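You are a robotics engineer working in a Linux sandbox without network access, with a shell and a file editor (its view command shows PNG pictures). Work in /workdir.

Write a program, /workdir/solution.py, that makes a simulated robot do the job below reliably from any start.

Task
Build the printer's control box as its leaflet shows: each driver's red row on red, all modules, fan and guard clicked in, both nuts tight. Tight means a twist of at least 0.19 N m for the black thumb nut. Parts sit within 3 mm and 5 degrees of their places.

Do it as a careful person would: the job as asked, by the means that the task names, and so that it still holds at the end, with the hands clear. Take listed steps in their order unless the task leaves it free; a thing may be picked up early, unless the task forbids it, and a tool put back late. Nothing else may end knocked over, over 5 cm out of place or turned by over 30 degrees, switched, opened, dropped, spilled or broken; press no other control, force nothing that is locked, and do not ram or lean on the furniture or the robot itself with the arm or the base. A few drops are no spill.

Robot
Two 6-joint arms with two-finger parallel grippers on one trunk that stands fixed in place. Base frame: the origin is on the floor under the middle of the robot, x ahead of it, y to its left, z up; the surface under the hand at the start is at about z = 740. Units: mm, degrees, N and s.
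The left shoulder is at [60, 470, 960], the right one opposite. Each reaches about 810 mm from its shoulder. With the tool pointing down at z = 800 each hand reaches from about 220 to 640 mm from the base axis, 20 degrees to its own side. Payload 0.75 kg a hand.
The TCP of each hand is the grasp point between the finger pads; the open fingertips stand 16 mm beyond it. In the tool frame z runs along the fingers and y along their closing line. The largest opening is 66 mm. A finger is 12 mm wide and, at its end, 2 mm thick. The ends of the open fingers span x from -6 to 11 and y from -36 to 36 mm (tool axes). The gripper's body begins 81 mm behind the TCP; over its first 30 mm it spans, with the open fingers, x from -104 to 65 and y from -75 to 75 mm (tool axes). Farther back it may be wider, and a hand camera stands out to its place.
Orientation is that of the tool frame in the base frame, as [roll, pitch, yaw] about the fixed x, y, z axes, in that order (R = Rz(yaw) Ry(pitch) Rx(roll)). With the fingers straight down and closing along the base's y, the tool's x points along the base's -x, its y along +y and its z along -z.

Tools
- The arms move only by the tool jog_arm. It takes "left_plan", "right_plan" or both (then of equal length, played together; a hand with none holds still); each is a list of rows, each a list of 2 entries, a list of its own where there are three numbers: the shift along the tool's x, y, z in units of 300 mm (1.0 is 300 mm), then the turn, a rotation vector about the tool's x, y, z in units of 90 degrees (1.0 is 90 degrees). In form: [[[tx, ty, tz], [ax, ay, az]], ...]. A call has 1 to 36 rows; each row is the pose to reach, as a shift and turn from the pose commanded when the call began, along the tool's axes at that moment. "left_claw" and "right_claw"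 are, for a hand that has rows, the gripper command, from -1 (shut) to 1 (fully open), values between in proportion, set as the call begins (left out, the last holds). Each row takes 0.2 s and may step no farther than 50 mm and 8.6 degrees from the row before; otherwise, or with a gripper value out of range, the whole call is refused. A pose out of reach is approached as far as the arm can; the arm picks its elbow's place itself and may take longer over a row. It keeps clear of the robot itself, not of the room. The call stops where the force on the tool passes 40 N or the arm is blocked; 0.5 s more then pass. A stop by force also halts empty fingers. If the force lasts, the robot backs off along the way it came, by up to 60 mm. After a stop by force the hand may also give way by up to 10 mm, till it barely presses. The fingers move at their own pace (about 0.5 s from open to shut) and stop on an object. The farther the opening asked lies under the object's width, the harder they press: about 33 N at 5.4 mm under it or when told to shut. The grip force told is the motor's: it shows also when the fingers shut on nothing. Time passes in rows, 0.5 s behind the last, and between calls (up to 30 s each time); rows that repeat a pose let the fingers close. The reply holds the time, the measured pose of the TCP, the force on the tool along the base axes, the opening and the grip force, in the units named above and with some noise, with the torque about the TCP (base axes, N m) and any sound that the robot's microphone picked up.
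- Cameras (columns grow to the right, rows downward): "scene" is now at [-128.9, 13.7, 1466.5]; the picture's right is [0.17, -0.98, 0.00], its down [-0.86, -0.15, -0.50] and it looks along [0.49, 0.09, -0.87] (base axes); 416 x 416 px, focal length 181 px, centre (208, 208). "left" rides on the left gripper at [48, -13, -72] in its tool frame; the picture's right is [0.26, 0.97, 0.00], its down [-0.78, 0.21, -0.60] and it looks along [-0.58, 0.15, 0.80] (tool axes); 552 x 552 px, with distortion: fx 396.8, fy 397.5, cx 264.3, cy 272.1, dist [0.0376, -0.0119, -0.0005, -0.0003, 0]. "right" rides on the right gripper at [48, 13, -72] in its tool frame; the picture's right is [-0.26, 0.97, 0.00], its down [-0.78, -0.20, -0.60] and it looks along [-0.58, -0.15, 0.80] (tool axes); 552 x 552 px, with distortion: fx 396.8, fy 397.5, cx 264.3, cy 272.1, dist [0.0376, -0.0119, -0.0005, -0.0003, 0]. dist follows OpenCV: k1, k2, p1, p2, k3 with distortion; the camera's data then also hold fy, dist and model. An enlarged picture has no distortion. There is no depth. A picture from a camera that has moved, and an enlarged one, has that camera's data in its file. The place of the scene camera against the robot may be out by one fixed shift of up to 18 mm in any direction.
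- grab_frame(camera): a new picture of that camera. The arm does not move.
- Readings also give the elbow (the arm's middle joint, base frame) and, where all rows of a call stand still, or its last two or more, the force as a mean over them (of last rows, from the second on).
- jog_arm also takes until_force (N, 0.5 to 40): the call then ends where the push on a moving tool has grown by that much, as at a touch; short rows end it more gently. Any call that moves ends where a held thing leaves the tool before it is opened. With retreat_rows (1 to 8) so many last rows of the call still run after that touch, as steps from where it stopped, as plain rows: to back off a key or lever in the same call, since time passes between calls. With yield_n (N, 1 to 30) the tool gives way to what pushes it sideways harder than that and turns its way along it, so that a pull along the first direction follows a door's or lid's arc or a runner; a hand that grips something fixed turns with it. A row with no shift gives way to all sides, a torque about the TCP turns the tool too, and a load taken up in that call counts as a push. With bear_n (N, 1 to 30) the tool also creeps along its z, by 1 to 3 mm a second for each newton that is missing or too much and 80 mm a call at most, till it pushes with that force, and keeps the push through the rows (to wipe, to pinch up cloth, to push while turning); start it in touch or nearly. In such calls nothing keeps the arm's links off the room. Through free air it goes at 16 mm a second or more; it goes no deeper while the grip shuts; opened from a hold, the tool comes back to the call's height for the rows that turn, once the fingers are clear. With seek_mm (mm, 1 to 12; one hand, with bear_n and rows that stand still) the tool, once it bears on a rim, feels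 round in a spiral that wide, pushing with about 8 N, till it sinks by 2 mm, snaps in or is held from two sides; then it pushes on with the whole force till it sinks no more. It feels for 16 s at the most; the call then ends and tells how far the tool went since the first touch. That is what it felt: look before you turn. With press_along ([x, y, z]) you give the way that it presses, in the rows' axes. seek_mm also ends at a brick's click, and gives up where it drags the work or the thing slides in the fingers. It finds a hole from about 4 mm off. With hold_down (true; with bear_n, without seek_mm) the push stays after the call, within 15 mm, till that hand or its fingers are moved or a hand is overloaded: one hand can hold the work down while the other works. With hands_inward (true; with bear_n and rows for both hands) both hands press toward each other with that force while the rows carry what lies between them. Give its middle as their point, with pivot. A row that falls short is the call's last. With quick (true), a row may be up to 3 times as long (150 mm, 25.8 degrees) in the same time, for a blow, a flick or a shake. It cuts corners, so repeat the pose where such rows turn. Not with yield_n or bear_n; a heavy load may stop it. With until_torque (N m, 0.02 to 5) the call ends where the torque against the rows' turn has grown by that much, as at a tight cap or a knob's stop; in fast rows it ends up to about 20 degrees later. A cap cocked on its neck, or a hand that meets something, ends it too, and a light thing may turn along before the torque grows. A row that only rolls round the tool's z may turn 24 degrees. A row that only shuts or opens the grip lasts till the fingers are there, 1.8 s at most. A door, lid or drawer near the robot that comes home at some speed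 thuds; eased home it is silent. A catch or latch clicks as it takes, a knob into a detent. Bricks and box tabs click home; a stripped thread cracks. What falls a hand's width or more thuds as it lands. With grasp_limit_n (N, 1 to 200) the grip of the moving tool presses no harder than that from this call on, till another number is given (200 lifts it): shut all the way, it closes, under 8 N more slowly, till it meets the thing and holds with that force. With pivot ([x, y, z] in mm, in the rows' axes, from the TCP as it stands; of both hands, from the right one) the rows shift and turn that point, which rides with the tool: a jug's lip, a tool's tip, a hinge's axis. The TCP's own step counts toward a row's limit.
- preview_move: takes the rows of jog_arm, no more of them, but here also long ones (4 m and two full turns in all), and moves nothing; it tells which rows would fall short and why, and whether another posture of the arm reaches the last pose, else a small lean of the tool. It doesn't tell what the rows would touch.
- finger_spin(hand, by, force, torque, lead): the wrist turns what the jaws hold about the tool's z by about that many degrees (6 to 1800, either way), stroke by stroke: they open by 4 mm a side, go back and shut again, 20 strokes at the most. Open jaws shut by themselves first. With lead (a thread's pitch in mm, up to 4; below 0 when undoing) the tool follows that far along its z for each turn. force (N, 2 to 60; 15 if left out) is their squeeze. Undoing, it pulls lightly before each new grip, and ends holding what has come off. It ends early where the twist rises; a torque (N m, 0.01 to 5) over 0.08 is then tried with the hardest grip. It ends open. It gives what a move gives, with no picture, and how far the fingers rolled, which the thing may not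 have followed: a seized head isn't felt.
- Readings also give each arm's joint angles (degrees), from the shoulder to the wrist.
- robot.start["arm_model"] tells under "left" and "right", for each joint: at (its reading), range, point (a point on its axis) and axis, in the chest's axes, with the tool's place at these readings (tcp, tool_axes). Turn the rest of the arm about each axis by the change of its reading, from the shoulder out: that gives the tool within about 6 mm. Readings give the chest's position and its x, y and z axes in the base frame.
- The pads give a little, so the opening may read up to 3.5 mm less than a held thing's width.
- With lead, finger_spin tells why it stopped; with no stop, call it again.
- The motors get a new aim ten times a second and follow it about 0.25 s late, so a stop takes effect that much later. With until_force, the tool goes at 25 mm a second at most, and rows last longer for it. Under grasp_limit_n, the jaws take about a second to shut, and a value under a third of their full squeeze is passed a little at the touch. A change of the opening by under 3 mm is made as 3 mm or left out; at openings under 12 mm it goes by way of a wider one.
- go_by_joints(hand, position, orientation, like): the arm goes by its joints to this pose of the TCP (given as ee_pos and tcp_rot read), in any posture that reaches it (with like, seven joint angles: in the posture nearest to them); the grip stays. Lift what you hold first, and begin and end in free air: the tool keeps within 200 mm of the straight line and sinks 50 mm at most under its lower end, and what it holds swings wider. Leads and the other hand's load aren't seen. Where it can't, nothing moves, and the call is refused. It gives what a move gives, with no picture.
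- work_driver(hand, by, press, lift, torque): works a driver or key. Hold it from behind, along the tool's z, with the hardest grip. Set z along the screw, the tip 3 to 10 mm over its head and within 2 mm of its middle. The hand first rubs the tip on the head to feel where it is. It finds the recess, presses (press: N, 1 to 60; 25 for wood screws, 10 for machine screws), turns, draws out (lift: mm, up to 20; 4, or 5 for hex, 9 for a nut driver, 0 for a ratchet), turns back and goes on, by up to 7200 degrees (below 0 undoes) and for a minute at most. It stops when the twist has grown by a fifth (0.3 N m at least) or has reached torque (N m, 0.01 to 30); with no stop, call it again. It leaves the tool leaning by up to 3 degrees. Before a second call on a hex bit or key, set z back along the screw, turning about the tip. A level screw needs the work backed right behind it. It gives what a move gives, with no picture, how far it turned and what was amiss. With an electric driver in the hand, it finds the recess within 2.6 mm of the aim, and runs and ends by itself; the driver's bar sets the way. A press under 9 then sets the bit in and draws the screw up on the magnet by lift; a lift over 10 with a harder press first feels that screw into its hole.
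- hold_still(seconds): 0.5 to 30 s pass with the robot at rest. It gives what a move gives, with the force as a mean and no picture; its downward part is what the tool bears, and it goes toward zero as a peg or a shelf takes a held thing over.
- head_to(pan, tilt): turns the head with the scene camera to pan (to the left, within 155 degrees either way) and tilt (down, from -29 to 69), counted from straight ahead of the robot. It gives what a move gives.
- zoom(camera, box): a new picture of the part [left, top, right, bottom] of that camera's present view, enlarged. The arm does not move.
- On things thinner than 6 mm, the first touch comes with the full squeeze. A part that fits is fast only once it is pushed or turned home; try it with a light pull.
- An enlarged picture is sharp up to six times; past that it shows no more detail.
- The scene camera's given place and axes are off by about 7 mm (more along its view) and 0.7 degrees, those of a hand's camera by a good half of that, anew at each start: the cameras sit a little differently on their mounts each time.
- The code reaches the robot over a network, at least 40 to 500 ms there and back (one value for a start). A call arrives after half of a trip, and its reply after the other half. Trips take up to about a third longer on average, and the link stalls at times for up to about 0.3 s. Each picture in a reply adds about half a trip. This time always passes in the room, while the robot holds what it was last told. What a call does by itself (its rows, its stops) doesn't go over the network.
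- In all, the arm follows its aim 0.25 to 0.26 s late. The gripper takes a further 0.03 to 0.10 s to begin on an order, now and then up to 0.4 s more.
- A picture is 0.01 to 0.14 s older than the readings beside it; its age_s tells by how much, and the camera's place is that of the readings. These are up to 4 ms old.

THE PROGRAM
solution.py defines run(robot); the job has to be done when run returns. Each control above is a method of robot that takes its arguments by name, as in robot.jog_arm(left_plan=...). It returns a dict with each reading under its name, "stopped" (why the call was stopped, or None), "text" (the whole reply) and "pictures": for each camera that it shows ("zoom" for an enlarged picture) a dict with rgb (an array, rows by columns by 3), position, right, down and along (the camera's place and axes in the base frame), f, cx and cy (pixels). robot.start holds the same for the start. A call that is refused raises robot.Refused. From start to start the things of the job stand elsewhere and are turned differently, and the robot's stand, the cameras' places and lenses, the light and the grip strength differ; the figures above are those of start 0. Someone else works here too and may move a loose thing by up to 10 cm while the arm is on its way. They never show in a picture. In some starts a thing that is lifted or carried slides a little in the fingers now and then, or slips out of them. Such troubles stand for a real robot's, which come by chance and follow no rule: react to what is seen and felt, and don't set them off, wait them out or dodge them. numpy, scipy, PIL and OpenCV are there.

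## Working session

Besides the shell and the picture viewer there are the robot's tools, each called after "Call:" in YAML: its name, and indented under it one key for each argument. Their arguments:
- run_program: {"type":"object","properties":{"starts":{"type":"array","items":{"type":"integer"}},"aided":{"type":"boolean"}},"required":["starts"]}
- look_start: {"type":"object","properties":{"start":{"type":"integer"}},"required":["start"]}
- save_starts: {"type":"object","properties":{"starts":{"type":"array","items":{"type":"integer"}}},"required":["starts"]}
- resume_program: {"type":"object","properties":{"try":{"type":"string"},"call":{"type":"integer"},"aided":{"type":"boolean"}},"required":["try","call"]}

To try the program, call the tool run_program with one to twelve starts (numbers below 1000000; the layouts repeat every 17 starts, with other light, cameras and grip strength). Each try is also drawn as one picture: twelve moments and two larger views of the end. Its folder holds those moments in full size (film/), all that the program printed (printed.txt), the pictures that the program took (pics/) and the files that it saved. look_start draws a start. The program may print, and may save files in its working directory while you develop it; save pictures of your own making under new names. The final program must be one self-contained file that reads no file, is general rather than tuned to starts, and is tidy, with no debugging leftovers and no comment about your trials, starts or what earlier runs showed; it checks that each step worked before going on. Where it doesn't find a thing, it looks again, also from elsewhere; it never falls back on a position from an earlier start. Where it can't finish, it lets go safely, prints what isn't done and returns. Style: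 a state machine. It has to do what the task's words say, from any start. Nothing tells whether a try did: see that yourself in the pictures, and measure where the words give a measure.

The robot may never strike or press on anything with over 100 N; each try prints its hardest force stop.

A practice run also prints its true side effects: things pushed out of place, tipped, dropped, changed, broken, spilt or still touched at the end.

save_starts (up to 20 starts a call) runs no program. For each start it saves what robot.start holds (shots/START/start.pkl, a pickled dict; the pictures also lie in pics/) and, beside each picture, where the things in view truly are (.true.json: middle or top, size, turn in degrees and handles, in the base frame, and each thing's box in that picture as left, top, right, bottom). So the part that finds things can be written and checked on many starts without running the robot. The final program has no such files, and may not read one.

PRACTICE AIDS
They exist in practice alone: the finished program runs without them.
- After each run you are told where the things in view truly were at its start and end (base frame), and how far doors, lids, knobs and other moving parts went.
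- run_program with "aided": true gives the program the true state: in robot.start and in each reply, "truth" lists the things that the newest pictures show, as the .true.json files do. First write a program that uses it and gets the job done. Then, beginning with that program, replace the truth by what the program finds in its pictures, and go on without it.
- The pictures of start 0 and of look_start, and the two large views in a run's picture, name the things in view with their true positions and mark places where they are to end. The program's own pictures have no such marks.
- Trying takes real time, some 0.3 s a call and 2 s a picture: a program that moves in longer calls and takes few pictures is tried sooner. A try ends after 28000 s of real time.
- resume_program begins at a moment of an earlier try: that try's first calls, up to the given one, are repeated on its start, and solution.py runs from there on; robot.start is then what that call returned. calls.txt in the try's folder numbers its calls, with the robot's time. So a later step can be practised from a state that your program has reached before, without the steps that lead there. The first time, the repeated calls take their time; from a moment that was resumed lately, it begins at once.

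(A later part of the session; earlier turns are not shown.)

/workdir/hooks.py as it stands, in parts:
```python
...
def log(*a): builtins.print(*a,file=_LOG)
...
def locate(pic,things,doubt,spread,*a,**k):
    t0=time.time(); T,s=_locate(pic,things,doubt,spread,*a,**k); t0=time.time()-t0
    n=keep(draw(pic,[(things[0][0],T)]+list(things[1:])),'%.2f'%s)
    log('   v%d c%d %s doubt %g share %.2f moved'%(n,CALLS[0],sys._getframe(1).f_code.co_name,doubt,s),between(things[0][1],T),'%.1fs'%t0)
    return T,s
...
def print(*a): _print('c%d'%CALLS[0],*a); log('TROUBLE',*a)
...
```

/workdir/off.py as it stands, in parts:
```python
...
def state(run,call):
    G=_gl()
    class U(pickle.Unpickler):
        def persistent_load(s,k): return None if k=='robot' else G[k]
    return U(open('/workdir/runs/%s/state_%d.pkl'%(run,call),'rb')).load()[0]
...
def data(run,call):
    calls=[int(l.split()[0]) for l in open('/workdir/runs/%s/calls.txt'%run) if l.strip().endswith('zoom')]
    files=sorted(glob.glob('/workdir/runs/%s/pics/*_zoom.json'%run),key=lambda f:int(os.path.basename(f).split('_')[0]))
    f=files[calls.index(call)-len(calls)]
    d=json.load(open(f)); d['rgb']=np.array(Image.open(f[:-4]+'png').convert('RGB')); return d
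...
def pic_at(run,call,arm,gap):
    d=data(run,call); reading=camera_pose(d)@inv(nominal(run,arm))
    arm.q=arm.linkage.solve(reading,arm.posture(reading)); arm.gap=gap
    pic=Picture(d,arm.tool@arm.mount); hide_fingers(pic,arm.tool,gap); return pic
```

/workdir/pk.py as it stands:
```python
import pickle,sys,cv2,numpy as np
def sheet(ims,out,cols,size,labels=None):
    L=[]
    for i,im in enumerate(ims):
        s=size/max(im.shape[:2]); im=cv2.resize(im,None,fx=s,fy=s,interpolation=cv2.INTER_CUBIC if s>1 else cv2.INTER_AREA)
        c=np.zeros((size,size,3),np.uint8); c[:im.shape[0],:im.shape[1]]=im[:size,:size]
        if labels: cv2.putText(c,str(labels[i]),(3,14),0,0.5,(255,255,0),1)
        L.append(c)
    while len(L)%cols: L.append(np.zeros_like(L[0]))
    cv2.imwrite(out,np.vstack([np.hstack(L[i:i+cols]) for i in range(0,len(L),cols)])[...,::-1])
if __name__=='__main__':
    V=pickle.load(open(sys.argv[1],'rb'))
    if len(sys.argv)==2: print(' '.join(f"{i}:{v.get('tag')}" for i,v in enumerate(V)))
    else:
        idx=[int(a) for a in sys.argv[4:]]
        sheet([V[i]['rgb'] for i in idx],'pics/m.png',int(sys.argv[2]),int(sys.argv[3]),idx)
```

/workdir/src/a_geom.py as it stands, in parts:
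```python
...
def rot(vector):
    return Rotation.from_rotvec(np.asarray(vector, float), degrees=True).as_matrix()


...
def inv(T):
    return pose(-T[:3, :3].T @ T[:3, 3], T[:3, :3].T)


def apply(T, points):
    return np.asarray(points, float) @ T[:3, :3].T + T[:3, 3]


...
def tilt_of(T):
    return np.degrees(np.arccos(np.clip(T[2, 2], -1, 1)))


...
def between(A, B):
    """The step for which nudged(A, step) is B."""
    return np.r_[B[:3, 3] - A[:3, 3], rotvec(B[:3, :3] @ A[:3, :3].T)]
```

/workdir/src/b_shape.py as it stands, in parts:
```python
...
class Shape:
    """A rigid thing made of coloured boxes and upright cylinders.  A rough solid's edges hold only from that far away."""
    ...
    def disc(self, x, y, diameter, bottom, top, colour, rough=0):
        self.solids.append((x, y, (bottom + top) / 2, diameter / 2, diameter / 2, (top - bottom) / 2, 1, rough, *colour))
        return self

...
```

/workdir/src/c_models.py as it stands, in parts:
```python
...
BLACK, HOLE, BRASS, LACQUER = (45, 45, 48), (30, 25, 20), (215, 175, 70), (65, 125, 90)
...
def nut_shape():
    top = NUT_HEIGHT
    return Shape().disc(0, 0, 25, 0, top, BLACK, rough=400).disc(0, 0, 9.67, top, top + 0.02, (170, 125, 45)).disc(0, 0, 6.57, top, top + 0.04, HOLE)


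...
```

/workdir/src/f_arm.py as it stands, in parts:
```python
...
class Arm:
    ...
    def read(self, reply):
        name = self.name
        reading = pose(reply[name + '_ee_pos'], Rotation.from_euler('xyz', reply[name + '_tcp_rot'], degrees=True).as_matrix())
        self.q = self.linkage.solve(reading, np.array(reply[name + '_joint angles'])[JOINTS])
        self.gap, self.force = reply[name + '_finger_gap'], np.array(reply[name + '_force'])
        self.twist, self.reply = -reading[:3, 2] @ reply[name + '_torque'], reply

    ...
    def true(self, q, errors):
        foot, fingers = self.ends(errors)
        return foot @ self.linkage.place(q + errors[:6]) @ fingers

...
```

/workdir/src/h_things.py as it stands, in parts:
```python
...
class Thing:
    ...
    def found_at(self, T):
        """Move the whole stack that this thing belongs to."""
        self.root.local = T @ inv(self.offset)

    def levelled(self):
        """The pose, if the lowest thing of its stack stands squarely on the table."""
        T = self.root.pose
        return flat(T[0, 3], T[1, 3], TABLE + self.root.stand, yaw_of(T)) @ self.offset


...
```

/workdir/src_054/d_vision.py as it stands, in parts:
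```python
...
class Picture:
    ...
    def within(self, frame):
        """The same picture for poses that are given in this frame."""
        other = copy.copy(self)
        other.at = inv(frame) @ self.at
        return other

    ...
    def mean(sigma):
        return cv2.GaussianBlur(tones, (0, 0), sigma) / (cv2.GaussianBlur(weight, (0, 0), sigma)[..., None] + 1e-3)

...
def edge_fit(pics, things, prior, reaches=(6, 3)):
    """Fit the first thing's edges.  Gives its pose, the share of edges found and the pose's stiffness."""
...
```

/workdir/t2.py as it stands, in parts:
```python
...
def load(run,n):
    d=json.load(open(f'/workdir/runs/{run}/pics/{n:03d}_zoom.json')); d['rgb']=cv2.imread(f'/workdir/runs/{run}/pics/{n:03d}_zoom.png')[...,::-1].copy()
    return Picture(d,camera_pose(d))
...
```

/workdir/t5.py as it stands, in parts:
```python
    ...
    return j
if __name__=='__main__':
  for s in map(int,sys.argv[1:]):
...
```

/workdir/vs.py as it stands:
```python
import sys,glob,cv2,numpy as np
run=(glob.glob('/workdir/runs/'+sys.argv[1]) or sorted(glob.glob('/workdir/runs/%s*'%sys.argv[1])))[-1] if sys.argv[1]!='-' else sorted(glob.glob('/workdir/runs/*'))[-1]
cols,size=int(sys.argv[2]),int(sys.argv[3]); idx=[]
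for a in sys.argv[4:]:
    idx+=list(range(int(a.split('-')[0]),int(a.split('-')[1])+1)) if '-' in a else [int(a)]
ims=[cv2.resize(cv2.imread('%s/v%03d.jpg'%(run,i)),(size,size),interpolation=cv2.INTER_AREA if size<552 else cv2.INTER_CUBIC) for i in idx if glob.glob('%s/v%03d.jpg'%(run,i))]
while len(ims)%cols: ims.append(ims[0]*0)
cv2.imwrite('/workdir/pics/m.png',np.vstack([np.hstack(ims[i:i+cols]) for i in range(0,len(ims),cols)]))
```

```bash
cd /workdir && python vs.py 058_start34 3 550 200 203 205 207 208 211; ./L 058_start44 | awk '/approach left nut/{p=1} p' | grep -v " slide \[.*proud \[.* [0-9][0-9]\.[0-9]*\]" | cut -c1-170 | head -110
```

```text
-- approach left nut r tilt 15 stage 
 c632 r move err [-0.44 1.55 0.27 0.18 0.15 -0.04] F[5 2 4] gap 38.9/0
 v231 c633 look doubt 20 share 0.91 moved [0.32 5.09 0.24 0.01 -0.02 -0] 0.9s
 c634 r move err [1.34 0.61 -0.79 -0.21 -0.09 0.25] F[-20 -8 3] gap 38.9/0
 v232 c635 look doubt 3 share 0.93 moved [-0.21 -0.14 0.16 0.02 -0.02 0] 0.5s
-- grasp left nut 
 c636 r slide [0.96 5.03 -10.29] F[-20 -10 4] gap 38.9/0
 c637 r slide [0.98 1.99 -9.07] F[-20 -10 5] gap 38.9/0
 c638 r slide [1.45 2.11 -5.06] F[-21 -9 5] gap 38.9/0
 c639 r rest F[-5 -2 -3] gap 24.3/32
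 c640 r move err [0.23 -0.31 0.27 -0.01 -0.1 -0.22] F[1 1 -6] gap 24.3/32
 v233 c641 look_in_hand doubt 2 share 0.92 moved [2.45 0.12 2.07 0.03 0.7 -0.02] 0.3s
-- carry left nut 
 c642 r move err [-0.13 1.51 0.47 -0.06 -0.12 -0.05] proud [-1.49 -0.08 50.17] F[4 3 5] gap 24.3/32
== state offer at call 642
-- offer left nut 
 c643 r move err [-0.1 -0.65 -1.34 -0.06 0.19 -0.19] proud [12.19 0.95 20.35] F[-7 -12 2] gap 24.3/32
 v234 c644 look_in_hand doubt 2 share 0.94 moved [-0.17 -0.03 0.38 -0.02 0.13 0.01] 0.6s
 c646 r slide [-0.28 3.69 -6.24] proud [2.77 0.32 4.64] F[-7 -14 2] gap 24.3/32
 c647 r slide [-0.18 1.3 -3.14] proud [1.08 -0.15 1.44] F[-8 -13 3] gap 24.3/32
 c648 r slide [0.2 0.56 -1.74] proud [0.39 -0.04 0.54] F[-7 -13 2] gap 24.3/32
 c648 r close_in miss [0.04 0.39 -0.84] askew [-0.19 0.27 -0.14] proud [0.39 -0.04 0.54] F[-7 -13 2] gap 24.3/32
-- lower left nut 
 c649 r slide [-0 -0 -2.5] proud [-1.42 1.08 0.67] F[-4 -8 5] gap 24.3/32
-- release left nut 
 c650 r rest proud [-1.37 1.03 0.63] F[0 0 -2] gap 24.3/32
 c651 r claw 39.4 proud [-1.37 1.02 0.83] F[0 -0 -3] gap 39.4/0
 c652 r move err [-0.43 -1.02 0.24 -0.04 -0.06 0.1] F[-1 -2 -8] gap 39.4/0
== state choose at call 652
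-- choose left nut @1834s
 c653 r move err [-0.91 2.07 -0.38 0.2 0.06 -0] F[-6 2 -8] gap 39.4/0
== state approach at call 653
-- approach left nut l tilt 0 
 c654 l move err [-2.05 -1.14 -0.25 0.22 0.26 -0.34] F[-6 9 -0] gap 39.4/0
 v235 c655 look doubt 20 share 0.88 moved [2.83 0.56 0.17 -0.01 -0.01 0] 0.6s
 c656 l move err [-0.66 -1.21 0.99 0.21 -0.1 -0.32] F[-10 18 1] gap 39.4/0
 v236 c657 look doubt 3 share 0.85 moved [-0.14 0.34 0.95 -0.05 -0.03 -0] 0.5s
-- grasp left nut 
 c658 l slide [-0.18 -5.34 -11.22] F[-10 18 2] gap 39.4/0
 c659 l slide [-0.43 -3.34 -8.01] F[-9 14 2] gap 39.4/0
 c660 l slide [-0.42 -1.8 -6.19] F[-8 15 3] gap 39.4/0
 c661 l rest F[-2 6 -3] gap 24.3/32
 c662 l move err [-0.77 0.25 0.54 0.04 0.14 0.09] F[1 -3 -7] gap 24.3/32
 v237 c663 look_in_hand doubt 2 share 0.52 moved [-0.02 0.07 -0.51 0.04 -0.4 -0] 0.9s
-- carry left nut 
 c664 l move err [1.08 0.21 -3.15 -0.02 -0.14 -0.29] proud [-20.31 0.3 73.35] F[8 -11 -2] gap 24.3/32
 v238 c665 look_in_hand doubt 2 share 0.54 moved [-0.01 0.05 -0.53 0.03 -0.52 -0] 0.5s
 v239 c665 look doubt 10 share 0.79 moved [-0.61 -0.36 0.82 -0.33 0.04 -0.16] 0.7s
== state offer at call 665
-- offer left nut 
 c666 l move err [-0.47 -0.87 1.07 -0.18 -0.15 -0.13] proud [-11.21 -0.97 29.64] F[-7 10 2] gap 24.3/32
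 v240 c667 look_in_hand doubt 2 share 0.54 moved [0 0.05 -0.54 0.02 -0.5 -0] 0.7s
 v241 c667 look doubt 2 share 0.76 moved [0.24 0.09 0.16 -0.19 0.03 0.04] 0.0s
 c670 l slide [0.34 -2.53 -3.3] proud [-1.65 -0.55 8.49] F[-6 9 2] gap 24.2/32
 c671 l slide [0.49 -1.12 -1.98] proud [-1.81 -0.48 7.01] F[-10 16 6] gap 24.2/32
 c671 l close_in miss [0.43 -1.83 -0.5] askew [-0.2 -0.11 -0.17] proud [-1.81 -0.48 7.01] F[-10 16 6] gap 24.2/32
-- back_off left nut 
 c672 l rest proud [-1.81 -0.48 7.01] F[5 -6 3] gap 24.2/33
 c673 l move err [0.12 -0.66 0.24 -0.19 0.14 -0.01] proud [-1.03 -0.39 25.25] F[1 -1 -7] gap 24.2/32
== state offer at call 673
-- offer left nut 
 c674 l move err [-0.29 -0.09 -0.23 -0.08 -0.13 -0.06] proud [-12.08 -0.78 28.3] F[-6 10 2] gap 24.2/32
 v242 c675 look_in_hand doubt 2 share 0.52 moved [-0.73 -0.01 -0.67 -0.05 -0.33 -0] 1.0s
 v243 c675 look doubt 2 share 0.74 moved [0.26 0.46 -0.89 -0.19 0.18 0.41] 0.0s
 c678 l slide [0.01 -2.47 -2.71] proud [-2.12 -0.95 8.22] F[-6 11 3] gap 24.2/32
 c679 l slide [0.89 -1.59 -1.72] proud [-2.06 -0.87 8.14] F[-11 17 6] gap 24.2/32
 c679 l close_in miss [0.81 -2.08 -1.63] askew [0.31 -0.2 -0.48] proud [-2.06 -0.87 8.14] F[-11 17 6] gap 24.2/32
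-- back_off left nut 
 c680 l rest proud [-2.18 -0.98 8.25] F[-4 4 -3] gap 24.2/32
 c681 l move err [0.52 0.15 -0.61 0.26 0.14 0.1] proud [-2.36 -0.57 25.64] F[-0 0 -9] gap 24.2/32
== state offer at call 681
-- offer left nut 
 c682 l move err [-0.16 1.01 0.67 0.05 0.05 -0.18] proud [-13.17 -0.72 29.22] F[-7 10 2] gap 24.2/32
 v244 c683 look_in_hand doubt 2 share 0.55 moved [-1 -0.03 -0.73 -0.04 -0.29 -0] 0.8s
 v245 c683 look doubt 2 share 0.77 moved [0.33 0.81 -0.94 -0.22 0.17 -0.31] 0.0s
 c686 l slide [0.29 -2.17 -3.07] proud [-1.61 -0.77 8.58] F[-8 13 4] gap 24.2/32
 c687 l slide [0.71 -1.08 -2.08] proud [-1.54 -0.78 8.49] F[-11 17 7] gap 24.2/32
 c687 l close_in miss [0.73 -1.57 -1.99] askew [0.26 0.25 0.12] proud [-1.54 -0.78 8.49] F[-11 17 7] gap 24.2/32
-- back_off left nut 
 c688 l rest proud [-1.67 -0.65 8.49] F[-3 2 2] gap 24.2/32
 c689 l move err [0.03 -0.15 -0.59 -0.21 -0.24 0.2] proud [-1.38 -0.58 25.91] F[-0 2 -8] gap 24.2/32
== state offer at call 689
-- offer left nut 
 c690 l move err [-0.21 -1.45 0.73 0.2 0.13 0.12] proud [-10.75 -0.83 29.27] F[-7 10 2] gap 24.2/32
 v246 c691 look_in_hand doubt 2 share 0.53 moved [-1.11 -0.09 -0.77 -0.1 -0.38 -0] 1.3s
 v247 c691 look doubt 2 share 0.75 moved [-0.07 1.44 -0.94 -0.13 0.21 0.36] 0.1s
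 c694 l slide [0.66 -1.86 -3.67] proud [-1.93 -0.02 9.67] F[-7 12 6] gap 24.2/32
 c695 l slide [-0.04 -1.38 -3.16] proud [-0.7 0.81 9.63] F[-7 12 11] gap 24.2/32
 c695 l close_in miss [-0.83 -0.69 -3.13] askew [-0.37 -0.26 -0.24] proud [-0.7 0.81 9.63] F[-7 12 11] gap 24.2/32
== state screw at call 695
-- screw left nut 
 c696 l slide [-0 -0 -1] proud [-0.21 1.13 9.63] F[-8 12 12] gap 24.2/32
 c697 l wiggle 4 proud [-0.76 1.37 9.52] F[2 -4 10] gap 24.2/32
 c698 l wiggle 4 proud [-0.8 2.1 9.49] F[-1 2 7] gap 24.2/32
-- retry left nut 
-- back_off left nut 
 c699 l rest proud [-0.7 2.2 9.59] F[4 -6 2] gap 24.2/32
 c700 l move err [-0 1.03 -1.66 -0.14 0.05 -0.11] proud [-1.64 2.1 25.93] F[-1 0 -9] gap 24.2/31
== state offer at call 700
-- offer left nut 
 c701 l move err [0.85 0.14 1.09 -0.15 -0.25 0.36] proud [-12.3 0.36 29.63] F[-6 10 3] gap 24.2/32
 v248 c702 look_in_hand doubt 2 share 0.57 moved [-1.14 -0.04 -0.78 -0.07 0.06 -0] 0.6s
 v249 c702 look doubt 2 share 0.80 moved [-0.81 -0.39 -0.64 -0.21 0.06 -0.01] 0.0s
 c705 l slide [0.51 -1.69 -2.87] proud [-1.96 -0.48 8.08] F[-8 12 4] gap 24.2/32
 c706 l slide [0.42 -1.42 -1.58] proud [-1.9 -0.39 8.09] F[-10 17 6] gap 24.2/32
 c706 l close_in miss [0.35 -1.91 -1.59] askew [0.5 0.21 0.38] proud [-1.9 -0.39 8.09] F[-10 17 6] gap 24.2/32
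-- back_off left nut 
 c707 l rest proud [-1.99 -0.49 8.09] F[-3 4 -4] gap 24.2/32
 c708 l move err [0.03 0.55 -0.78 0.43 0.25 -0.4] proud [-2.61 -0.59 25.3] F[-1 1 -8] gap 24.2/32
== state offer at call 708
```

View /workdir/pics/m.png

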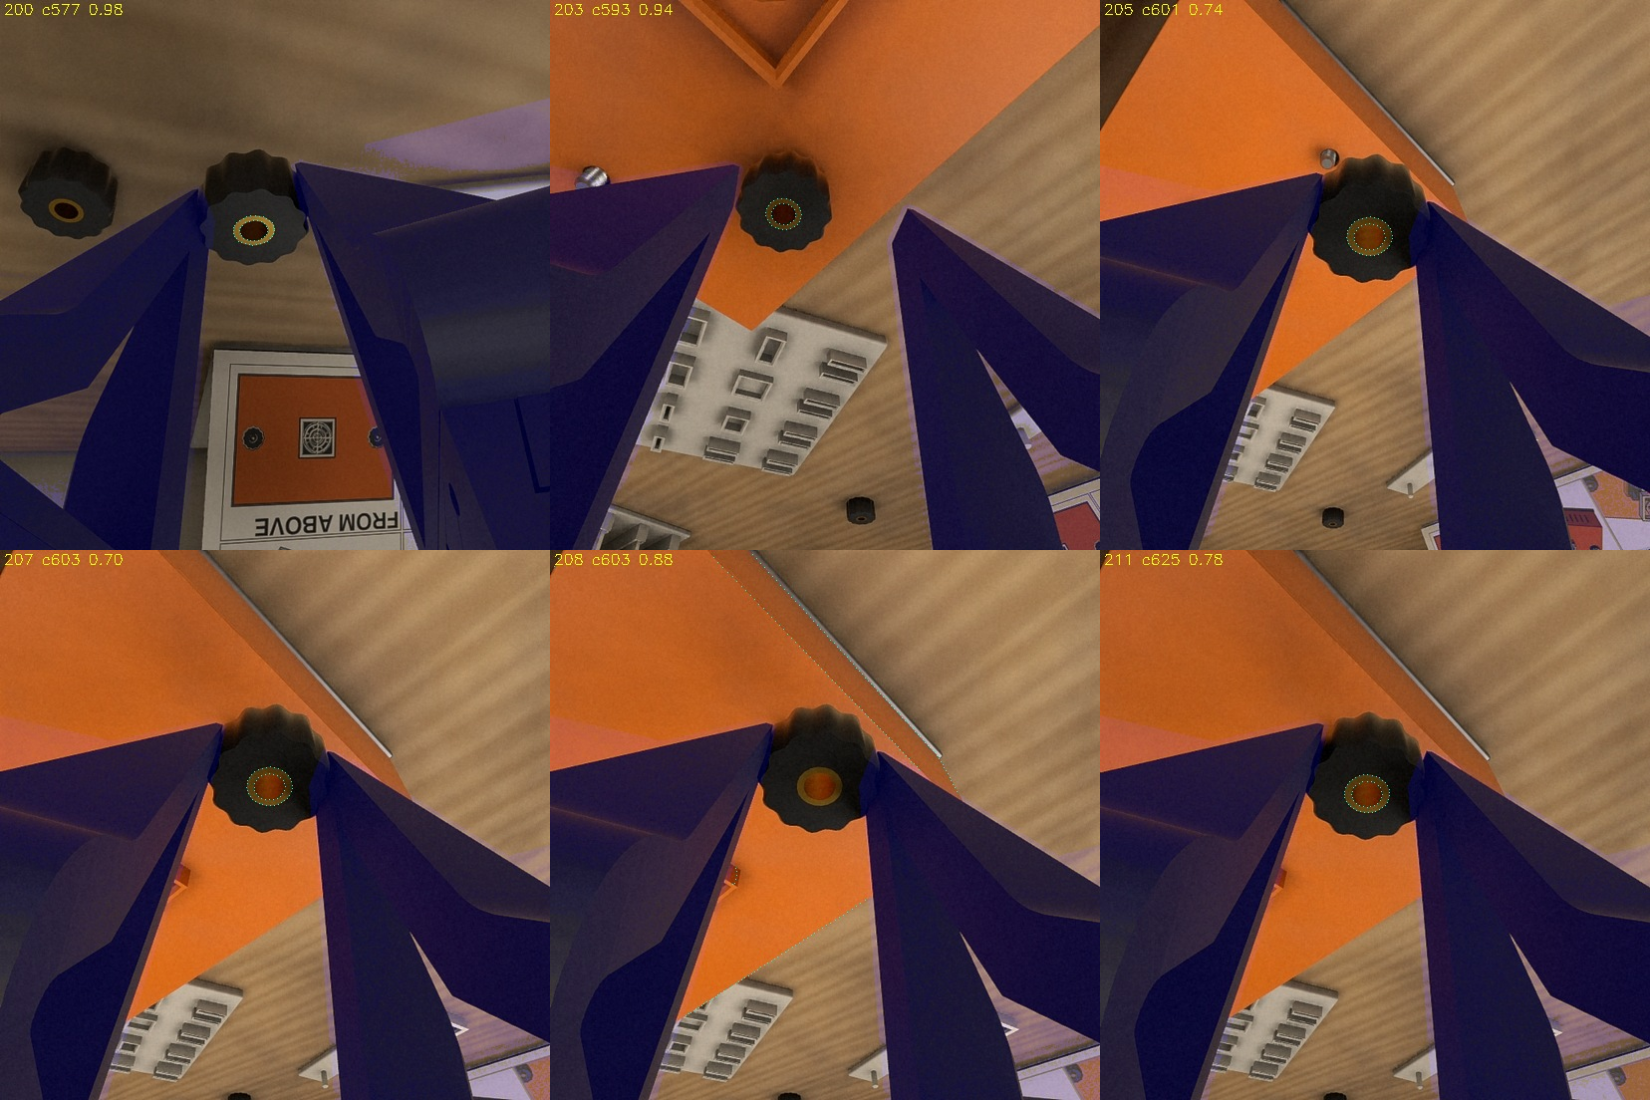

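```bash
cd /workdir && python - <<'E'
import json,glob
for f in sorted(glob.glob('shots/*/pics/*scene.true.json')+glob.glob('shots/*/*scene.true.json'))[:5]:
    d=json.load(open(f))
    L=d if isinstance(d,list) else d.get('things',d)
    for t in L:
        if 'nut' in json.dumps(t): print(t)
E
cat n2.py; cat dev.py | head -20; cat vs.py
```

```text
{'name': 'black thumb nut', 'centre': [629.0, -216.0, 747.0], 'size': [26.0, 26.0, 14.0], 'yaw': 68.0, 'tilt': 0, 'foot_top_z': [740.0, 754.0]}
from off import *
cases=[]
for run in ('056_start17','056_start27','055_start1','055_start0','055_start8'):
    L=open('runs/%s/log.txt'%run).read()
    for m in re.finditer(r'== state approach at call (\d+)\n-- approach (\w+) nut (\w)[^\n]*\n(?:[^\n-][^\n]*\n){3,6}?-- grasp',L):
        c=re.findall(r'c(\d+) look doubt 3',m[0])
        if c:
            j=state(run,int(m[1])); pic=pic_at(run,int(c[0]),j.arm,39.6); nut=j.part
            T0,_=locate(pic,[(nut.shape,nut.levelled())],20,(20,20,1.5,.5,.5,5)); nut.found_at(T0); cases.append((pic,nut.levelled()))
def lobed(core,lobe,a,b):
    s=Shape().disc(0,0,core,0,14,BLACK)
    for k in range(12): s.disc(*(rot((0,0,30*k))@((26-lobe)/2,0,0))[:2],lobe,0,14,BLACK)
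    return s
for D,e,a,b in ((25.4,1,9.9,6.8),(24.4,1,9.9,6.8),(24.4,1,9.7,6.6),(24.4,0,9.9,6.8),(24.4,0,9.7,6.6),(24.4,0,9.9,6.4),(24.4,0,9.6,6.4),(24.4,0,9.8,6.6)):
    sh=Shape().disc(0,0,D,0,14,BLACK,e).disc(0,0,a,14,14.02,(190,145,50)).disc(0,0,b,14,14.04,HOLE)
    R=[]
    for pic,T0 in cases:
        T,share=locate(pic,[(sh,T0)],3,(3,3,1.5,.5,.5,1)); R.append(np.r_[share,between(T0,T)[2]])
    R=np.array(R); print(D,e,a,b,R.mean(0),R.std(0),np.round(R[:,1],1))
import pickle,glob,time,sys
for _f in sorted(glob.glob('/workdir/src/*.py')): exec(compile(open(_f).read(),_f,'exec'))
from pk import sheet
np.set_printoptions(precision=2,suppress=True,linewidth=170)
def rd(r,h): return pose(r[h+'_ee_pos'],Rotation.from_euler('xyz',r[h+'_tcp_rot'],degrees=True).as_matrix())
def overlay(pic,things,scale=1,spacing=3,im=None,col=(0,255,255)):
    if im is None:
        im=pic.rgb.copy(); im[pic.clear==0]//=2; im[pic.clear==0,2]+=60
        im=cv2.resize(im,None,fx=scale,fy=scale,interpolation=cv2.INTER_CUBIC)
    P=visible_edges(pic,things,spacing)[0]
    for u in (pic.project(things[0][1],P)+.5)*scale-.5: im[int(round(u[1])),int(round(u[0]))]=col
    return im
import sys,glob,cv2,numpy as np
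run=(glob.glob('/workdir/runs/'+sys.argv[1]) or sorted(glob.glob('/workdir/runs/%s*'%sys.argv[1])))[-1] if sys.argv[1]!='-' else sorted(glob.glob('/workdir/runs/*'))[-1]
cols,size=int(sys.argv[2]),int(sys.argv[3]); idx=[]
for a in sys.argv[4:]:
    idx+=list(range(int(a.split('-')[0]),int(a.split('-')[1])+1)) if '-' in a else [int(a)]
ims=[cv2.resize(cv2.imread('%s/v%03d.jpg'%(run,i)),(size,size),interpolation=cv2.INTER_AREA if size<552 else cv2.INTER_CUBIC) for i in idx if glob.glob('%s/v%03d.jpg'%(run,i))]
while len(ims)%cols: ims.append(ims[0]*0)
cv2.imwrite('/workdir/pics/m.png',np.vstack([np.hstack(ims[i:i+cols]) for i in range(0,len(ims),cols)]))
```

```bash
cd /workdir && python - <<'E'
from off import *
ims=[]
for run,c in (('058_start34',577),('058_start34',601),('058_start34',593),('058_start34',571),('058_start44',641),('058_start44',665)):
    d=data(run,c); im=d['rgb']
    x,y={577:(254,215),601:(270,222),593:(234,205),571:(270,200),641:(250,215),665:(270,215)}[c]
    cr=im[y-80:y+80,x-80:x+80].astype(float)
    cr=(255*(cr/255)**0.55).astype('u1')
    ims.append(cv2.resize(cr,(560,560),interpolation=cv2.INTER_CUBIC))
Image.fromarray(np.vstack([np.hstack(ims[:3]),np.hstack(ims[3:])])).save('pics/m.png')
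E
```

```text
(no output)
```

View /workdir/pics/m.png

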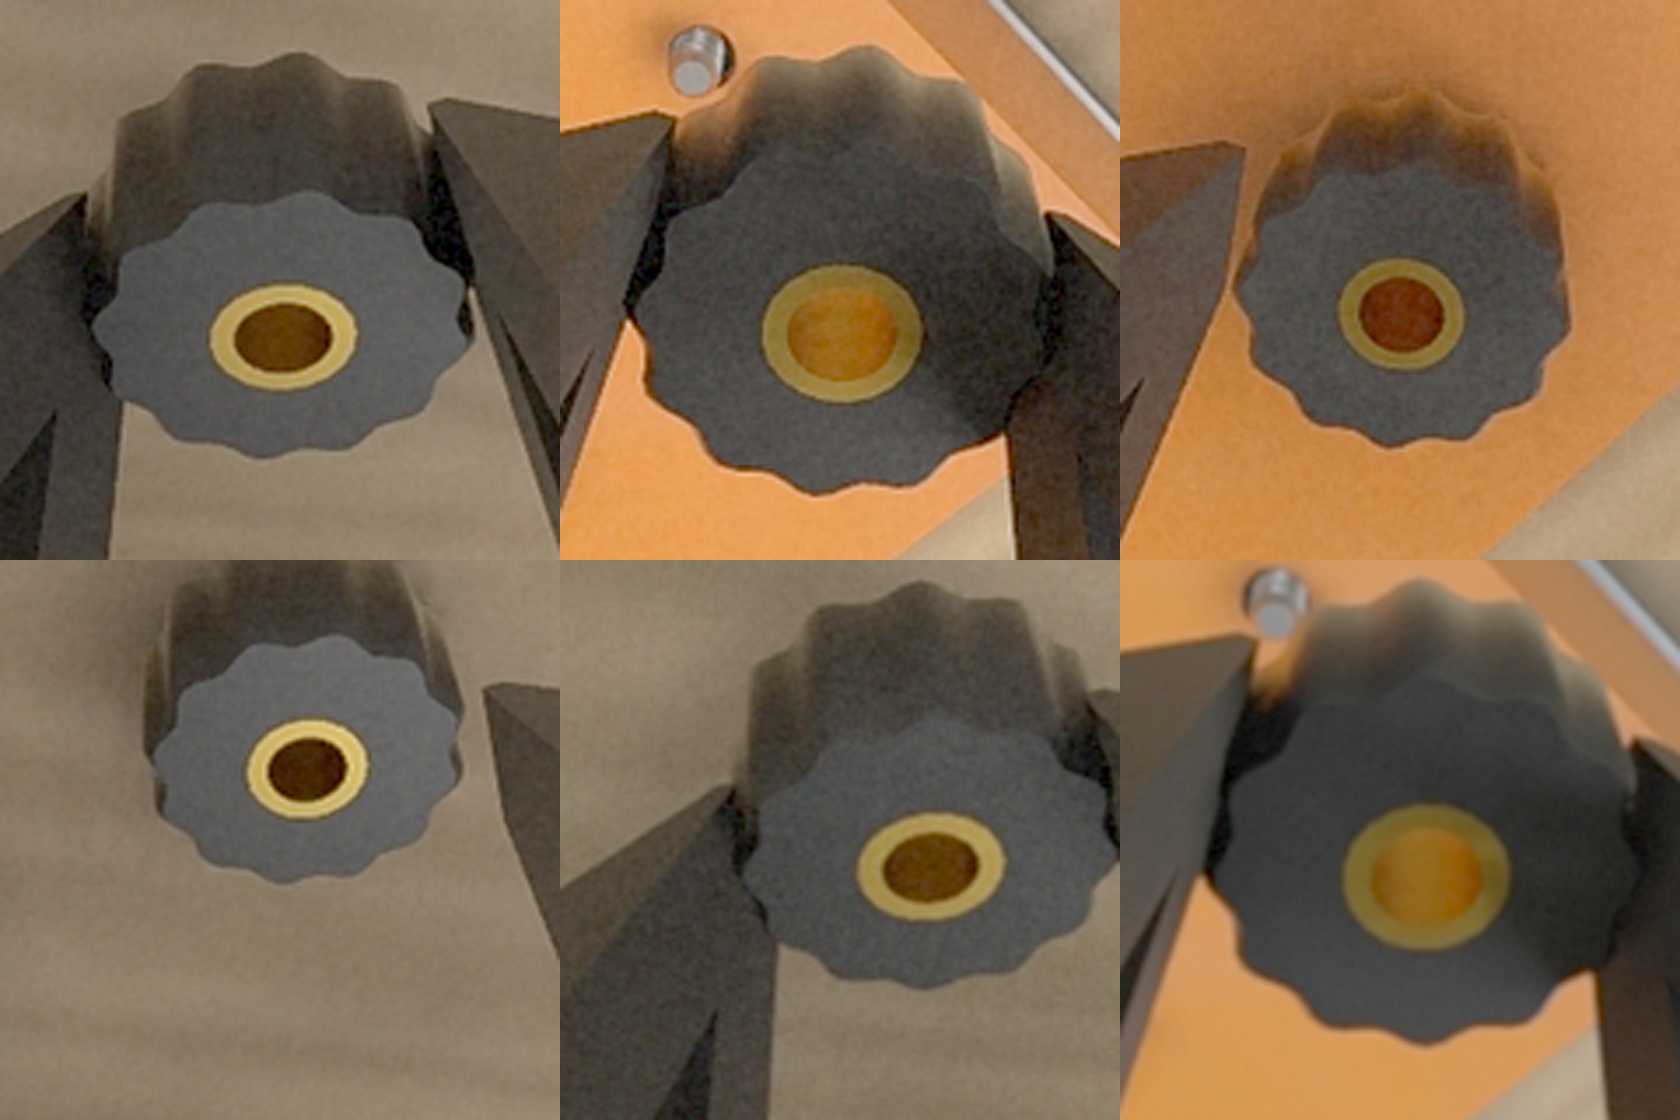

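```bash
cd /workdir && cat > n3.py <<'E'
from off import *
cases=[]
for run in ('056_start17','056_start27','055_start1','055_start0','055_start8','058_start34','058_start44'):
    L=open('runs/%s/log.txt'%run).read()
    for m in re.finditer(r'== state approach at call (\d+)\n-- approach (\w+) nut (\w)[^\n]*\n(?:[^\n-][^\n]*\n){3,6}?-- grasp',L):
        c=re.findall(r'c(\d+) look doubt 3',m[0])
        if c:
            j=state(run,int(m[1])); pic=pic_at(run,int(c[0]),j.arm,39.6); nut=j.part
            T0,_=locate(pic,[(nut_shape(),nut.levelled())],20,(20,20,1.5,.5,.5,5)); nut.found_at(T0); cases.append((pic,nut.levelled()))
hand=[]
for run,s,cs in (('058_start34',601,(599,601,603,614,625,636)),('058_start44',665,(663,665,667,675,683,691)),('058_start34',578,(577,580)),('058_start44',642,(641,644))):
    j=state(run,s)
    for c in cs:
        pic=pic_at(run,c,j.arm,24.5).within(j.arm.tool); hand.append((pic,j.part.gripped))
def lobed(core,lobe,out,a,b,ph,hole):
    s=Shape().disc(0,0,core,0,14,BLACK)
    for k in range(12): s.disc(*(rot((0,0,30*k+ph))@((out-lobe)/2,0,0))[:2],lobe,0,14,BLACK)
    s.disc(0,0,a,14,14.02,(170,125,45))
    return s.disc(0,0,b,14,14.04,HOLE) if hole else s
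def fit(pic,T0,shs,spread):
    return max([edge_fit([pic],[(s,T0)],(T0,spread)) for s in shs],key=lambda f:f[1])
if __name__=='__main__':
  for core,lobe,out,a,b,hole in ((23.6,6,26,9.67,6.57,1),(23.6,6,26,9.67,6.57,0),(23.8,5,26,9.7,6.57,0),(23.4,7,26,9.7,6.57,0),(23.2,6,25.6,9.7,6.57,0),(24,6,26,9.7,6.57,0)):
    shs=[lobed(core,lobe,out,a,b,ph,hole) for ph in range(0,30,5)]
    R=[];t=time.time()
    for pic,T0 in cases:
        T,share,_=fit(pic,T0,shs,(3,3,1.5,.5,.5,1)); R.append(np.r_[share,between(T0,T)[2]])
    R=np.array(R); print(core,lobe,out,a,b,hole,R.mean(0),R.std(0),np.round(R[:,1],1),'%.2f'%((time.time()-t)/len(cases)))
    R=[]
    for pic,T0 in hand:
        T,share,_=fit(pic,T0,shs,(4,.7,4,2,8,4)); R.append(np.r_[share,apply(T,(0,0,0))-apply(T0,(0,0,0)),tilt_of(inv(T0)@T)])
    print(np.round(np.array(R).T,2))
E
python n3.py
```

```text
23.6 6 26 9.67 6.57 1 [ 0.59 -1.34] [0.07 0.71] [-1.7 -1.9 -0.7 -1.7 -1.3 -2.3 -0.7 -2.4 -2.4 -1.3 -1.  -1.3 -2.  -0.5 -0.3 -2.1 -0.5 -1.3 -0.2] 0.22
[[ 0.52  0.57  0.56  0.57  0.37  0.09  0.42  0.44  0.43  0.43  0.44  0.44  0.76  0.78  0.68  0.76]
 [-0.4  -0.34 -0.27 -1.61 -1.35  0.28 -0.38 -0.25 -0.28 -1.3  -1.72 -1.9  -1.71 -1.7  -1.55 -1.54]
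 [ 0.25  0.18  0.25  0.19  0.08 -0.09  0.12  0.21  0.15  0.23  0.09  0.16 -0.34 -0.3  -0.41 -0.44]
 [ 0.83  0.69  0.66  0.58 -0.21 -2.44  0.9   0.66  0.71  0.85  0.89  0.96  0.89  0.87  2.86  2.91]
 [ 1.02  1.19  1.49  1.13  2.78  1.22  1.07  0.8   0.84  0.4   0.55  0.06  0.89  0.86  0.46  0.62]]
23.6 6 26 9.67 6.57 0 [ 0.55 -1.43] [0.07 0.74] [-1.8 -2.1 -0.9 -1.8 -1.3 -2.4 -1.  -2.3 -2.5 -1.4 -1.  -1.4 -2.4 -0.5 -0.3 -2.2 -0.7 -1.3 -0.1] 0.14
[[ 0.6   0.61  0.6   0.6   0.36  0.1   0.49  0.5   0.5   0.5   0.5   0.5   0.74  0.76  0.64  0.73]
 [-0.42 -0.39 -0.32 -1.7  -1.19  0.3  -0.39 -0.26 -0.28 -1.31 -1.72 -1.95 -1.71 -1.7  -1.53 -1.49]
 [ 0.27  0.17  0.25  0.21 -0.04 -0.1   0.15  0.25  0.18  0.23  0.09  0.15 -0.33 -0.3  -0.41 -0.41]
 [ 0.86  0.78  0.72  0.68 -0.49 -2.46  0.91  0.68  0.74  0.85  0.9   1.03  0.88  0.86  2.83  2.79]
 [ 1.04  1.03  1.14  0.8   2.04  1.08  0.99  0.77  0.85  0.39  0.59  0.16  1.    0.95  0.62  0.69]]
23.8 5 26 9.7 6.57 0 [ 0.58 -1.36] [0.07 0.68] [-1.6 -2.  -1.2 -1.7 -1.2 -2.3 -1.2 -2.2 -2.1 -1.2 -1.  -1.2 -2.1 -0.3 -0.5 -2.  -1.1 -1.4  0.3] 0.10
[[ 0.63  0.63  0.63  0.62  0.39  0.08  0.52  0.54  0.54  0.53  0.54  0.54  0.78  0.79  0.66  0.75]
 [-0.21 -0.15 -0.11 -1.49 -1.94  0.39 -0.19 -0.02 -0.09 -1.12 -1.5  -1.77 -1.61 -1.62 -1.39 -1.32]
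 [ 0.22  0.12  0.17  0.1   0.1  -0.02  0.05  0.14  0.1   0.23  0.05  0.13 -0.26 -0.24 -0.34 -0.35]
 [ 0.53  0.46  0.42  0.34 -0.03 -2.3   0.61  0.38  0.48  0.59  0.59  0.73  0.71  0.72  2.58  2.49]
 [ 1.2   1.34  1.39  0.98  0.47  3.34  1.37  1.22  1.22  0.72  0.75  0.16  0.87  0.82  0.41  0.58]]
23.4 7 26 9.7 6.57 0 [ 0.54 -1.82] [0.07 0.89] [-2.3 -2.7 -1.1 -2.3 -1.9 -2.8 -1.6 -2.7 -3.1 -1.7 -1.6 -1.8 -2.7 -0.7 -0.8 -2.7  0.3 -1.3 -0.7] 0.24
[[ 0.57  0.6   0.59  0.59  0.32  0.11  0.48  0.48  0.5   0.49  0.5   0.49  0.73  0.76  0.61  0.72]
 [-0.62 -0.57 -0.5  -1.8  -1.57  0.46 -0.59 -0.58 -0.55 -1.55 -1.98 -2.19 -1.89 -1.88 -1.69 -1.65]
 [ 0.22  0.17  0.18  0.19 -0.14 -0.15  0.15  0.22  0.14  0.21  0.11  0.19 -0.35 -0.34 -0.45 -0.38]
 [ 1.25  1.18  1.06  0.93 -0.28 -2.66  1.36  1.35  1.29  1.32  1.43  1.46  1.27  1.25  3.24  3.17]
 [ 1.07  1.22  1.25  0.92  0.97  0.84  1.14  0.9   1.04  0.45  0.7   0.24  1.17  1.13  0.68  0.76]]
23.2 6 25.6 9.7 6.57 0 [ 0.57 -0.78] [0.07 0.57] [-1.1 -1.3 -0.6 -1.1 -0.4 -1.6 -0.5 -1.7 -1.5 -0.7 -0.2 -0.7 -1.3 -0.   0.2 -1.3 -0.8 -0.5  0.2] 0.15
[[ 0.61  0.64  0.63  0.62  0.34  0.09  0.51  0.53  0.53  0.53  0.53  0.53  0.76  0.77  0.66  0.75]
 [ 0.07  0.1   0.18 -1.28 -0.62  0.88  0.13  0.22  0.22 -0.81 -1.2  -1.41 -1.35 -1.35 -1.12 -1.07]
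 [ 0.1   0.04  0.08  0.04 -0.19 -0.15  0.08  0.13  0.02  0.09  0.    0.05 -0.17 -0.16 -0.31 -0.31]
 [ 0.04 -0.02 -0.09 -0.02 -1.56 -3.16 -0.04 -0.2  -0.21 -0.12  0.03  0.02  0.2   0.19  2.05  1.97]
 [ 1.25  1.23  1.34  0.86  1.22  1.06  1.17  1.04  1.08  0.53  0.6   0.2   0.68  0.63  0.39  0.43]]
24 6 26 9.7 6.57 0 [ 0.58 -1.92] [0.07 0.68] [-2.1 -2.6 -2.  -2.1 -1.7 -3.  -1.8 -2.7 -2.8 -1.6 -1.4 -1.6 -2.7 -0.6 -1.1 -2.5 -1.8 -1.8 -0.5] 0.10
[[ 0.63  0.64  0.63  0.63  0.37  0.11  0.51  0.53  0.53  0.52  0.53  0.54  0.79  0.82  0.67  0.78]
 [-0.44 -0.42 -0.38 -1.67 -1.92 -0.07 -0.46 -0.36 -0.4  -1.39 -1.81 -2.01 -1.76 -1.77 -1.58 -1.53]
 [ 0.23  0.16  0.17  0.2   0.02 -0.15  0.13  0.18  0.18  0.24  0.14  0.2  -0.31 -0.3  -0.41 -0.39]
 [ 0.95  0.92  0.91  0.76  0.04 -2.4   1.14  1.01  1.07  1.09  1.19  1.21  1.03  1.03  2.98  2.92]
 [ 1.15  1.37  1.53  1.28  0.85  2.61  1.3   1.18  1.17  0.58  0.74  0.25  1.08  1.02  0.53  0.61]]
```

```bash
cd /workdir && sed -i 's/for core,lobe,out,a,b,hole in .*/for core,lobe,out,a,b,hole in ((23.2,5,25.4,9.8,6.57,0),(23.2,4,25.6,9.8,6.57,0),(23.1,5,25.3,9.7,6.57,0),(23.0,4.5,25.4,9.8,6.57,0),(23.2,4,25.4,9.9,6.57,0)):/' n3.py && python n3.py | grep -v "^ \[.*\]\]"
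```

```text
23.2 5 25.4 9.8 6.57 0 [ 0.58 -0.24] [0.07 0.44] [-0.4 -0.7 -0.2 -0.4  0.2 -0.9  0.1 -1.1 -0.6  0.1  0.3 -0.1 -0.7  0.3  0.5 -0.7 -0.3 -0.   0.1] 0.16
[[ 0.61  0.62  0.61  0.62  0.34  0.09  0.55  0.57  0.57  0.56  0.57  0.58  0.76  0.78  0.68  0.77]
 [ 0.41  0.38  0.49 -0.86 -1.01 -1.37  0.46  0.6   0.57 -0.44 -0.81 -1.06 -1.06 -1.03 -0.83 -0.78]
 [-0.01 -0.12  0.08  0.   -0.19 -0.29 -0.05  0.03  0.02  0.06 -0.12  0.02 -0.06 -0.04 -0.23 -0.22]
 [-0.45 -0.46 -0.54 -0.63 -1.74 -0.02 -0.48 -0.64 -0.6  -0.53 -0.51 -0.41 -0.37 -0.42  1.49  1.43]
23.2 4 25.6 9.8 6.57 0 [ 0.56 -0.19] [0.06 0.45] [-0.3 -0.8 -0.3 -0.4  0.1 -0.7  0.3 -1.1 -0.3  0.1  0.5 -0.2 -0.7  0.3  0.5 -0.6 -0.2 -0.   0.1] 0.09
[[ 0.58  0.6   0.59  0.58  0.33  0.07  0.53  0.54  0.55  0.55  0.54  0.54  0.72  0.73  0.65  0.73]
 [ 0.32  0.46  0.45 -0.99 -0.96 -0.77  0.41  0.73  0.58 -0.47 -0.72 -1.05 -1.09 -1.1  -0.81 -0.72]
 [ 0.08  0.05  0.14  0.08 -0.15  0.   -0.05 -0.04  0.    0.05 -0.04  0.06 -0.08  0.02 -0.22 -0.18]
 [-0.35 -0.52 -0.48 -0.43 -1.51  0.11 -0.46 -0.81 -0.67 -0.54 -0.64 -0.46 -0.32 -0.34  1.4   1.27]
23.1 5 25.3 9.7 6.57 0 [0.58 0.13] [0.07 0.48] [-0.1 -0.3  0.2 -0.1  0.6 -0.5  0.4 -0.9 -0.2  0.3  0.7  0.2 -0.3  0.4  1.  -0.4  0.1  0.3  0.9] 0.13
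[[ 0.62  0.63  0.61  0.63  0.33  0.08  0.56  0.57  0.58  0.56  0.57  0.57  0.76  0.78  0.68  0.77]
 [ 0.53  0.5   0.66 -0.7  -0.86 -1.13  0.6   0.75  0.72 -0.29 -0.69 -0.9  -0.9  -0.88 -0.72 -0.64]
 [-0.04 -0.14  0.01 -0.05 -0.21 -0.18 -0.08 -0.01 -0.04  0.02 -0.17 -0.04 -0.01  0.03 -0.2  -0.18]
 [-0.72 -0.73 -0.87 -0.93 -1.85 -0.22 -0.8  -0.97 -0.93 -0.86 -0.81 -0.77 -0.67 -0.71  1.24  1.14]
23.0 4.5 25.4 9.8 6.57 0 [0.56 0.02] [0.06 0.43] [-0.1 -0.6  0.  -0.1  0.4 -0.5  0.4 -0.9 -0.1  0.3  0.6  0.  -0.4  0.4  0.8 -0.3  0.1  0.3  0.2] 0.09
[[ 0.58  0.58  0.58  0.58  0.29  0.07  0.54  0.54  0.55  0.55  0.55  0.56  0.72  0.73  0.65  0.73]
 [ 0.45  0.52  0.59 -0.85 -0.94 -0.81  0.5   0.78  0.69 -0.34 -0.69 -0.99 -0.91 -0.98 -0.72 -0.66]
 [ 0.07  0.04  0.11 -0.06 -0.18 -0.19 -0.02  0.01  0.01  0.04 -0.08  0.05 -0.01 -0.   -0.17 -0.17]
 [-0.56 -0.67 -0.72 -0.68 -1.44 -0.25 -0.62 -0.94 -0.83 -0.73 -0.73 -0.59 -0.62 -0.5   1.26  1.17]
23.2 4 25.4 9.9 6.57 0 [ 0.56 -0.03] [0.06 0.42] [-0.1 -0.6 -0.1 -0.2  0.3 -0.6  0.4 -0.9 -0.2  0.4  0.7  0.  -0.4  0.5  0.5 -0.4 -0.2  0.1  0. ] 0.21
[[ 0.57  0.58  0.57  0.56  0.3   0.09  0.53  0.55  0.55  0.53  0.55  0.55  0.73  0.75  0.65  0.73]
 [ 0.52  0.64  0.62 -0.76 -0.91 -1.65  0.57  0.71  0.65 -0.32 -0.72 -0.95 -0.92 -0.95 -0.65 -0.55]
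 [ 0.04  0.04  0.06 -0.01 -0.17 -0.06 -0.08 -0.02  0.01  0.01 -0.1   0.04 -0.04  0.04 -0.17 -0.18]
 [-0.63 -0.78 -0.74 -0.77 -1.6   1.36 -0.61 -0.78 -0.71 -0.69 -0.64 -0.56 -0.59 -0.57  1.17  1.03]
```

```bash
cd /workdir && grep -l "spin_down" runs/05*/log.txt; for r in 056_start27 055_start1; do echo $r; ./L $r | awk '/^-- screw/{p=1} p' | grep -E "wiggle|roll.*proud|^-- (screw|release)" | cut -c1-130 | head -40; done
```

```text
runs/050_start4/log.txt
runs/055_start0/log.txt
runs/055_start1/log.txt
runs/056_start17/log.txt
056_start27
055_start1
-- screw left nut 
 c247 l wiggle 4 proud [-1.07 0.61 4.29] F[-6 8 4] gap 24.2/33
 c248 l roll 153.01808785560348 proud [1.76 2.05 3.79] q -149.0 twist 0.13 F[4 -6 8] gap 24.2/33
 c259 l roll 300.0720280229707 proud [0.75 -0.49 5.14] q -149.9 twist -0.04 F[-5 6 -4] gap 24.2/32
 c270 l roll 299.29360324792736 proud [-1.82 -1.08 4.29] q -149.9 twist 0.00 F[-1 -5 -0] gap 24.2/33
 c281 l roll 301.35442615523436 proud [-3.25 1.24 3.26] q -150.2 twist 0.02 F[-3 1 0] gap 24.2/32
 c292 l roll 299.610502646257 proud [-1.01 -1.58 2.52] q -149.6 twist 0.05 F[-3 -0 -3] gap 24.2/33
 c303 l roll 300.7603452001868 proud [-0.13 -1.68 1.94] q -149.4 twist 0.07 F[2 -4 -0] gap 24.2/33
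 c314 l roll 299.4046979391243 proud [-0.92 -1.58 0.96] q -149.6 twist 0.09 F[3 -8 -2] gap 24.2/33
 c325 l roll 300.0271484223658 proud [0.11 -1.58 0.45] q -76.7 twist -0.27 F[-2 3 -0] gap 24.2/33
 c326 l roll 2 proud [0.04 -1.65 0.48] q -76.6 twist 0.09 F[-2 0 0] gap 24.2/33
 c327 l roll 2 proud [0.16 -1.57 0.39] q -77.9 twist 0.33 F[4 -7 4] gap 24.2/32
 c328 l roll 2 proud [0.08 -1.62 0.38] q -80.2 twist 0.31 F[2 -3 3] gap 24.2/33
 c329 l roll 2 proud [0.09 -1.57 0.37] q -81.5 twist 0.42 F[-2 1 -0] gap 24.2/34
-- release left nut 
-- release right nut 
-- screw right nut 
 c392 r wiggle 4 proud [0.17 0.14 3.72] F[-2 -4 4] gap 24.2/33
 c393 r roll 145.52586153728765 proud [2.12 -0.82 2.92] q 149.6 twist 0.02 F[-7 -17 6] gap 24.2/33
 c404 r roll 300.2006129574786 proud [0.11 -0.39 4.6] q 149.6 twist 0.03 F[-1 0 -3] gap 24.2/33
 c415 r roll 300.16834674305323 proud [5.19 -6.08 3.95] q 149.2 twist 0.15 F[3 5 5] gap 24.2/33
 c522 r roll 299.11817287462105 proud [1.03 -4.95 3.1] q 150.0 twist 0.08 F[1 1 0] gap 24.2/33
 c533 r roll 299.45642162619976 proud [2.31 -3.04 2.47] q 149.3 twist 0.10 F[5 7 2] gap 24.2/33
 c544 r roll 299.7011089433033 proud [1.29 -1.24 1.94] q 149.1 twist 0.11 F[1 2 0] gap 24.2/33
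 c555 r roll 299.6996623147299 proud [0.16 0.02 1.24] q 149.5 twist 0.02 F[0 1 -2] gap 24.2/33
 c566 r roll 299.8020192104126 proud [-0.36 0.63 0.47] q 79.5 twist -0.23 F[3 4 1] gap 24.2/33
 c567 r roll 2 proud [-0.35 0.73 0.47] q 79.3 twist 0.20 F[0 2 2] gap 24.2/33
 c568 r roll 2 proud [-0.38 0.74 0.47] q 81.0 twist 0.26 F[-0 1 2] gap 24.2/33
 c569 r roll 2 proud [-0.36 0.73 0.48] q 83.1 twist 0.22 F[-4 -8 -0] gap 24.2/33
 c570 r roll 2 proud [-0.38 0.66 0.47] q 85.3 twist 0.23 F[-1 -3 1] gap 24.2/33
 c571 r roll 2 proud [-0.36 0.65 0.48] q 87.2 twist 0.24 F[2 3 1] gap 24.2/33
 c572 r roll 2 proud [-0.39 0.57 0.47] q 88.9 twist 0.35 F[-3 -7 0] gap 24.2/33
 c573 r roll 2 proud [-0.49 0.48 0.48] q 90.9 twist 0.32 F[-1 -3 -0] gap 24.2/33
 c574 r roll 2 proud [-0.51 0.4 0.47] q 92.7 twist 0.38 F[2 6 0] gap 24.2/33
-- release right nut 
 c615 l wiggle 8 proud [-0.2 -0.62 3.24] F[0 -2 1] gap 38.8/33
 c616 l wiggle 12 proud [-0.05 -0.56 0.86] F[1 -4 9] gap 38.8/33
 c617 l wiggle 16 proud [-0.06 -0.59 0.8] F[2 -2 12] gap 38.8/33
 c618 l wiggle 20 proud [-0.02 -0.45 0.52] F[4 -7 19] gap 38.8/33
 c619 l wiggle 24 proud [0.18 -0.34 -0.23] F[4 -8 18] gap 38.8/33
```

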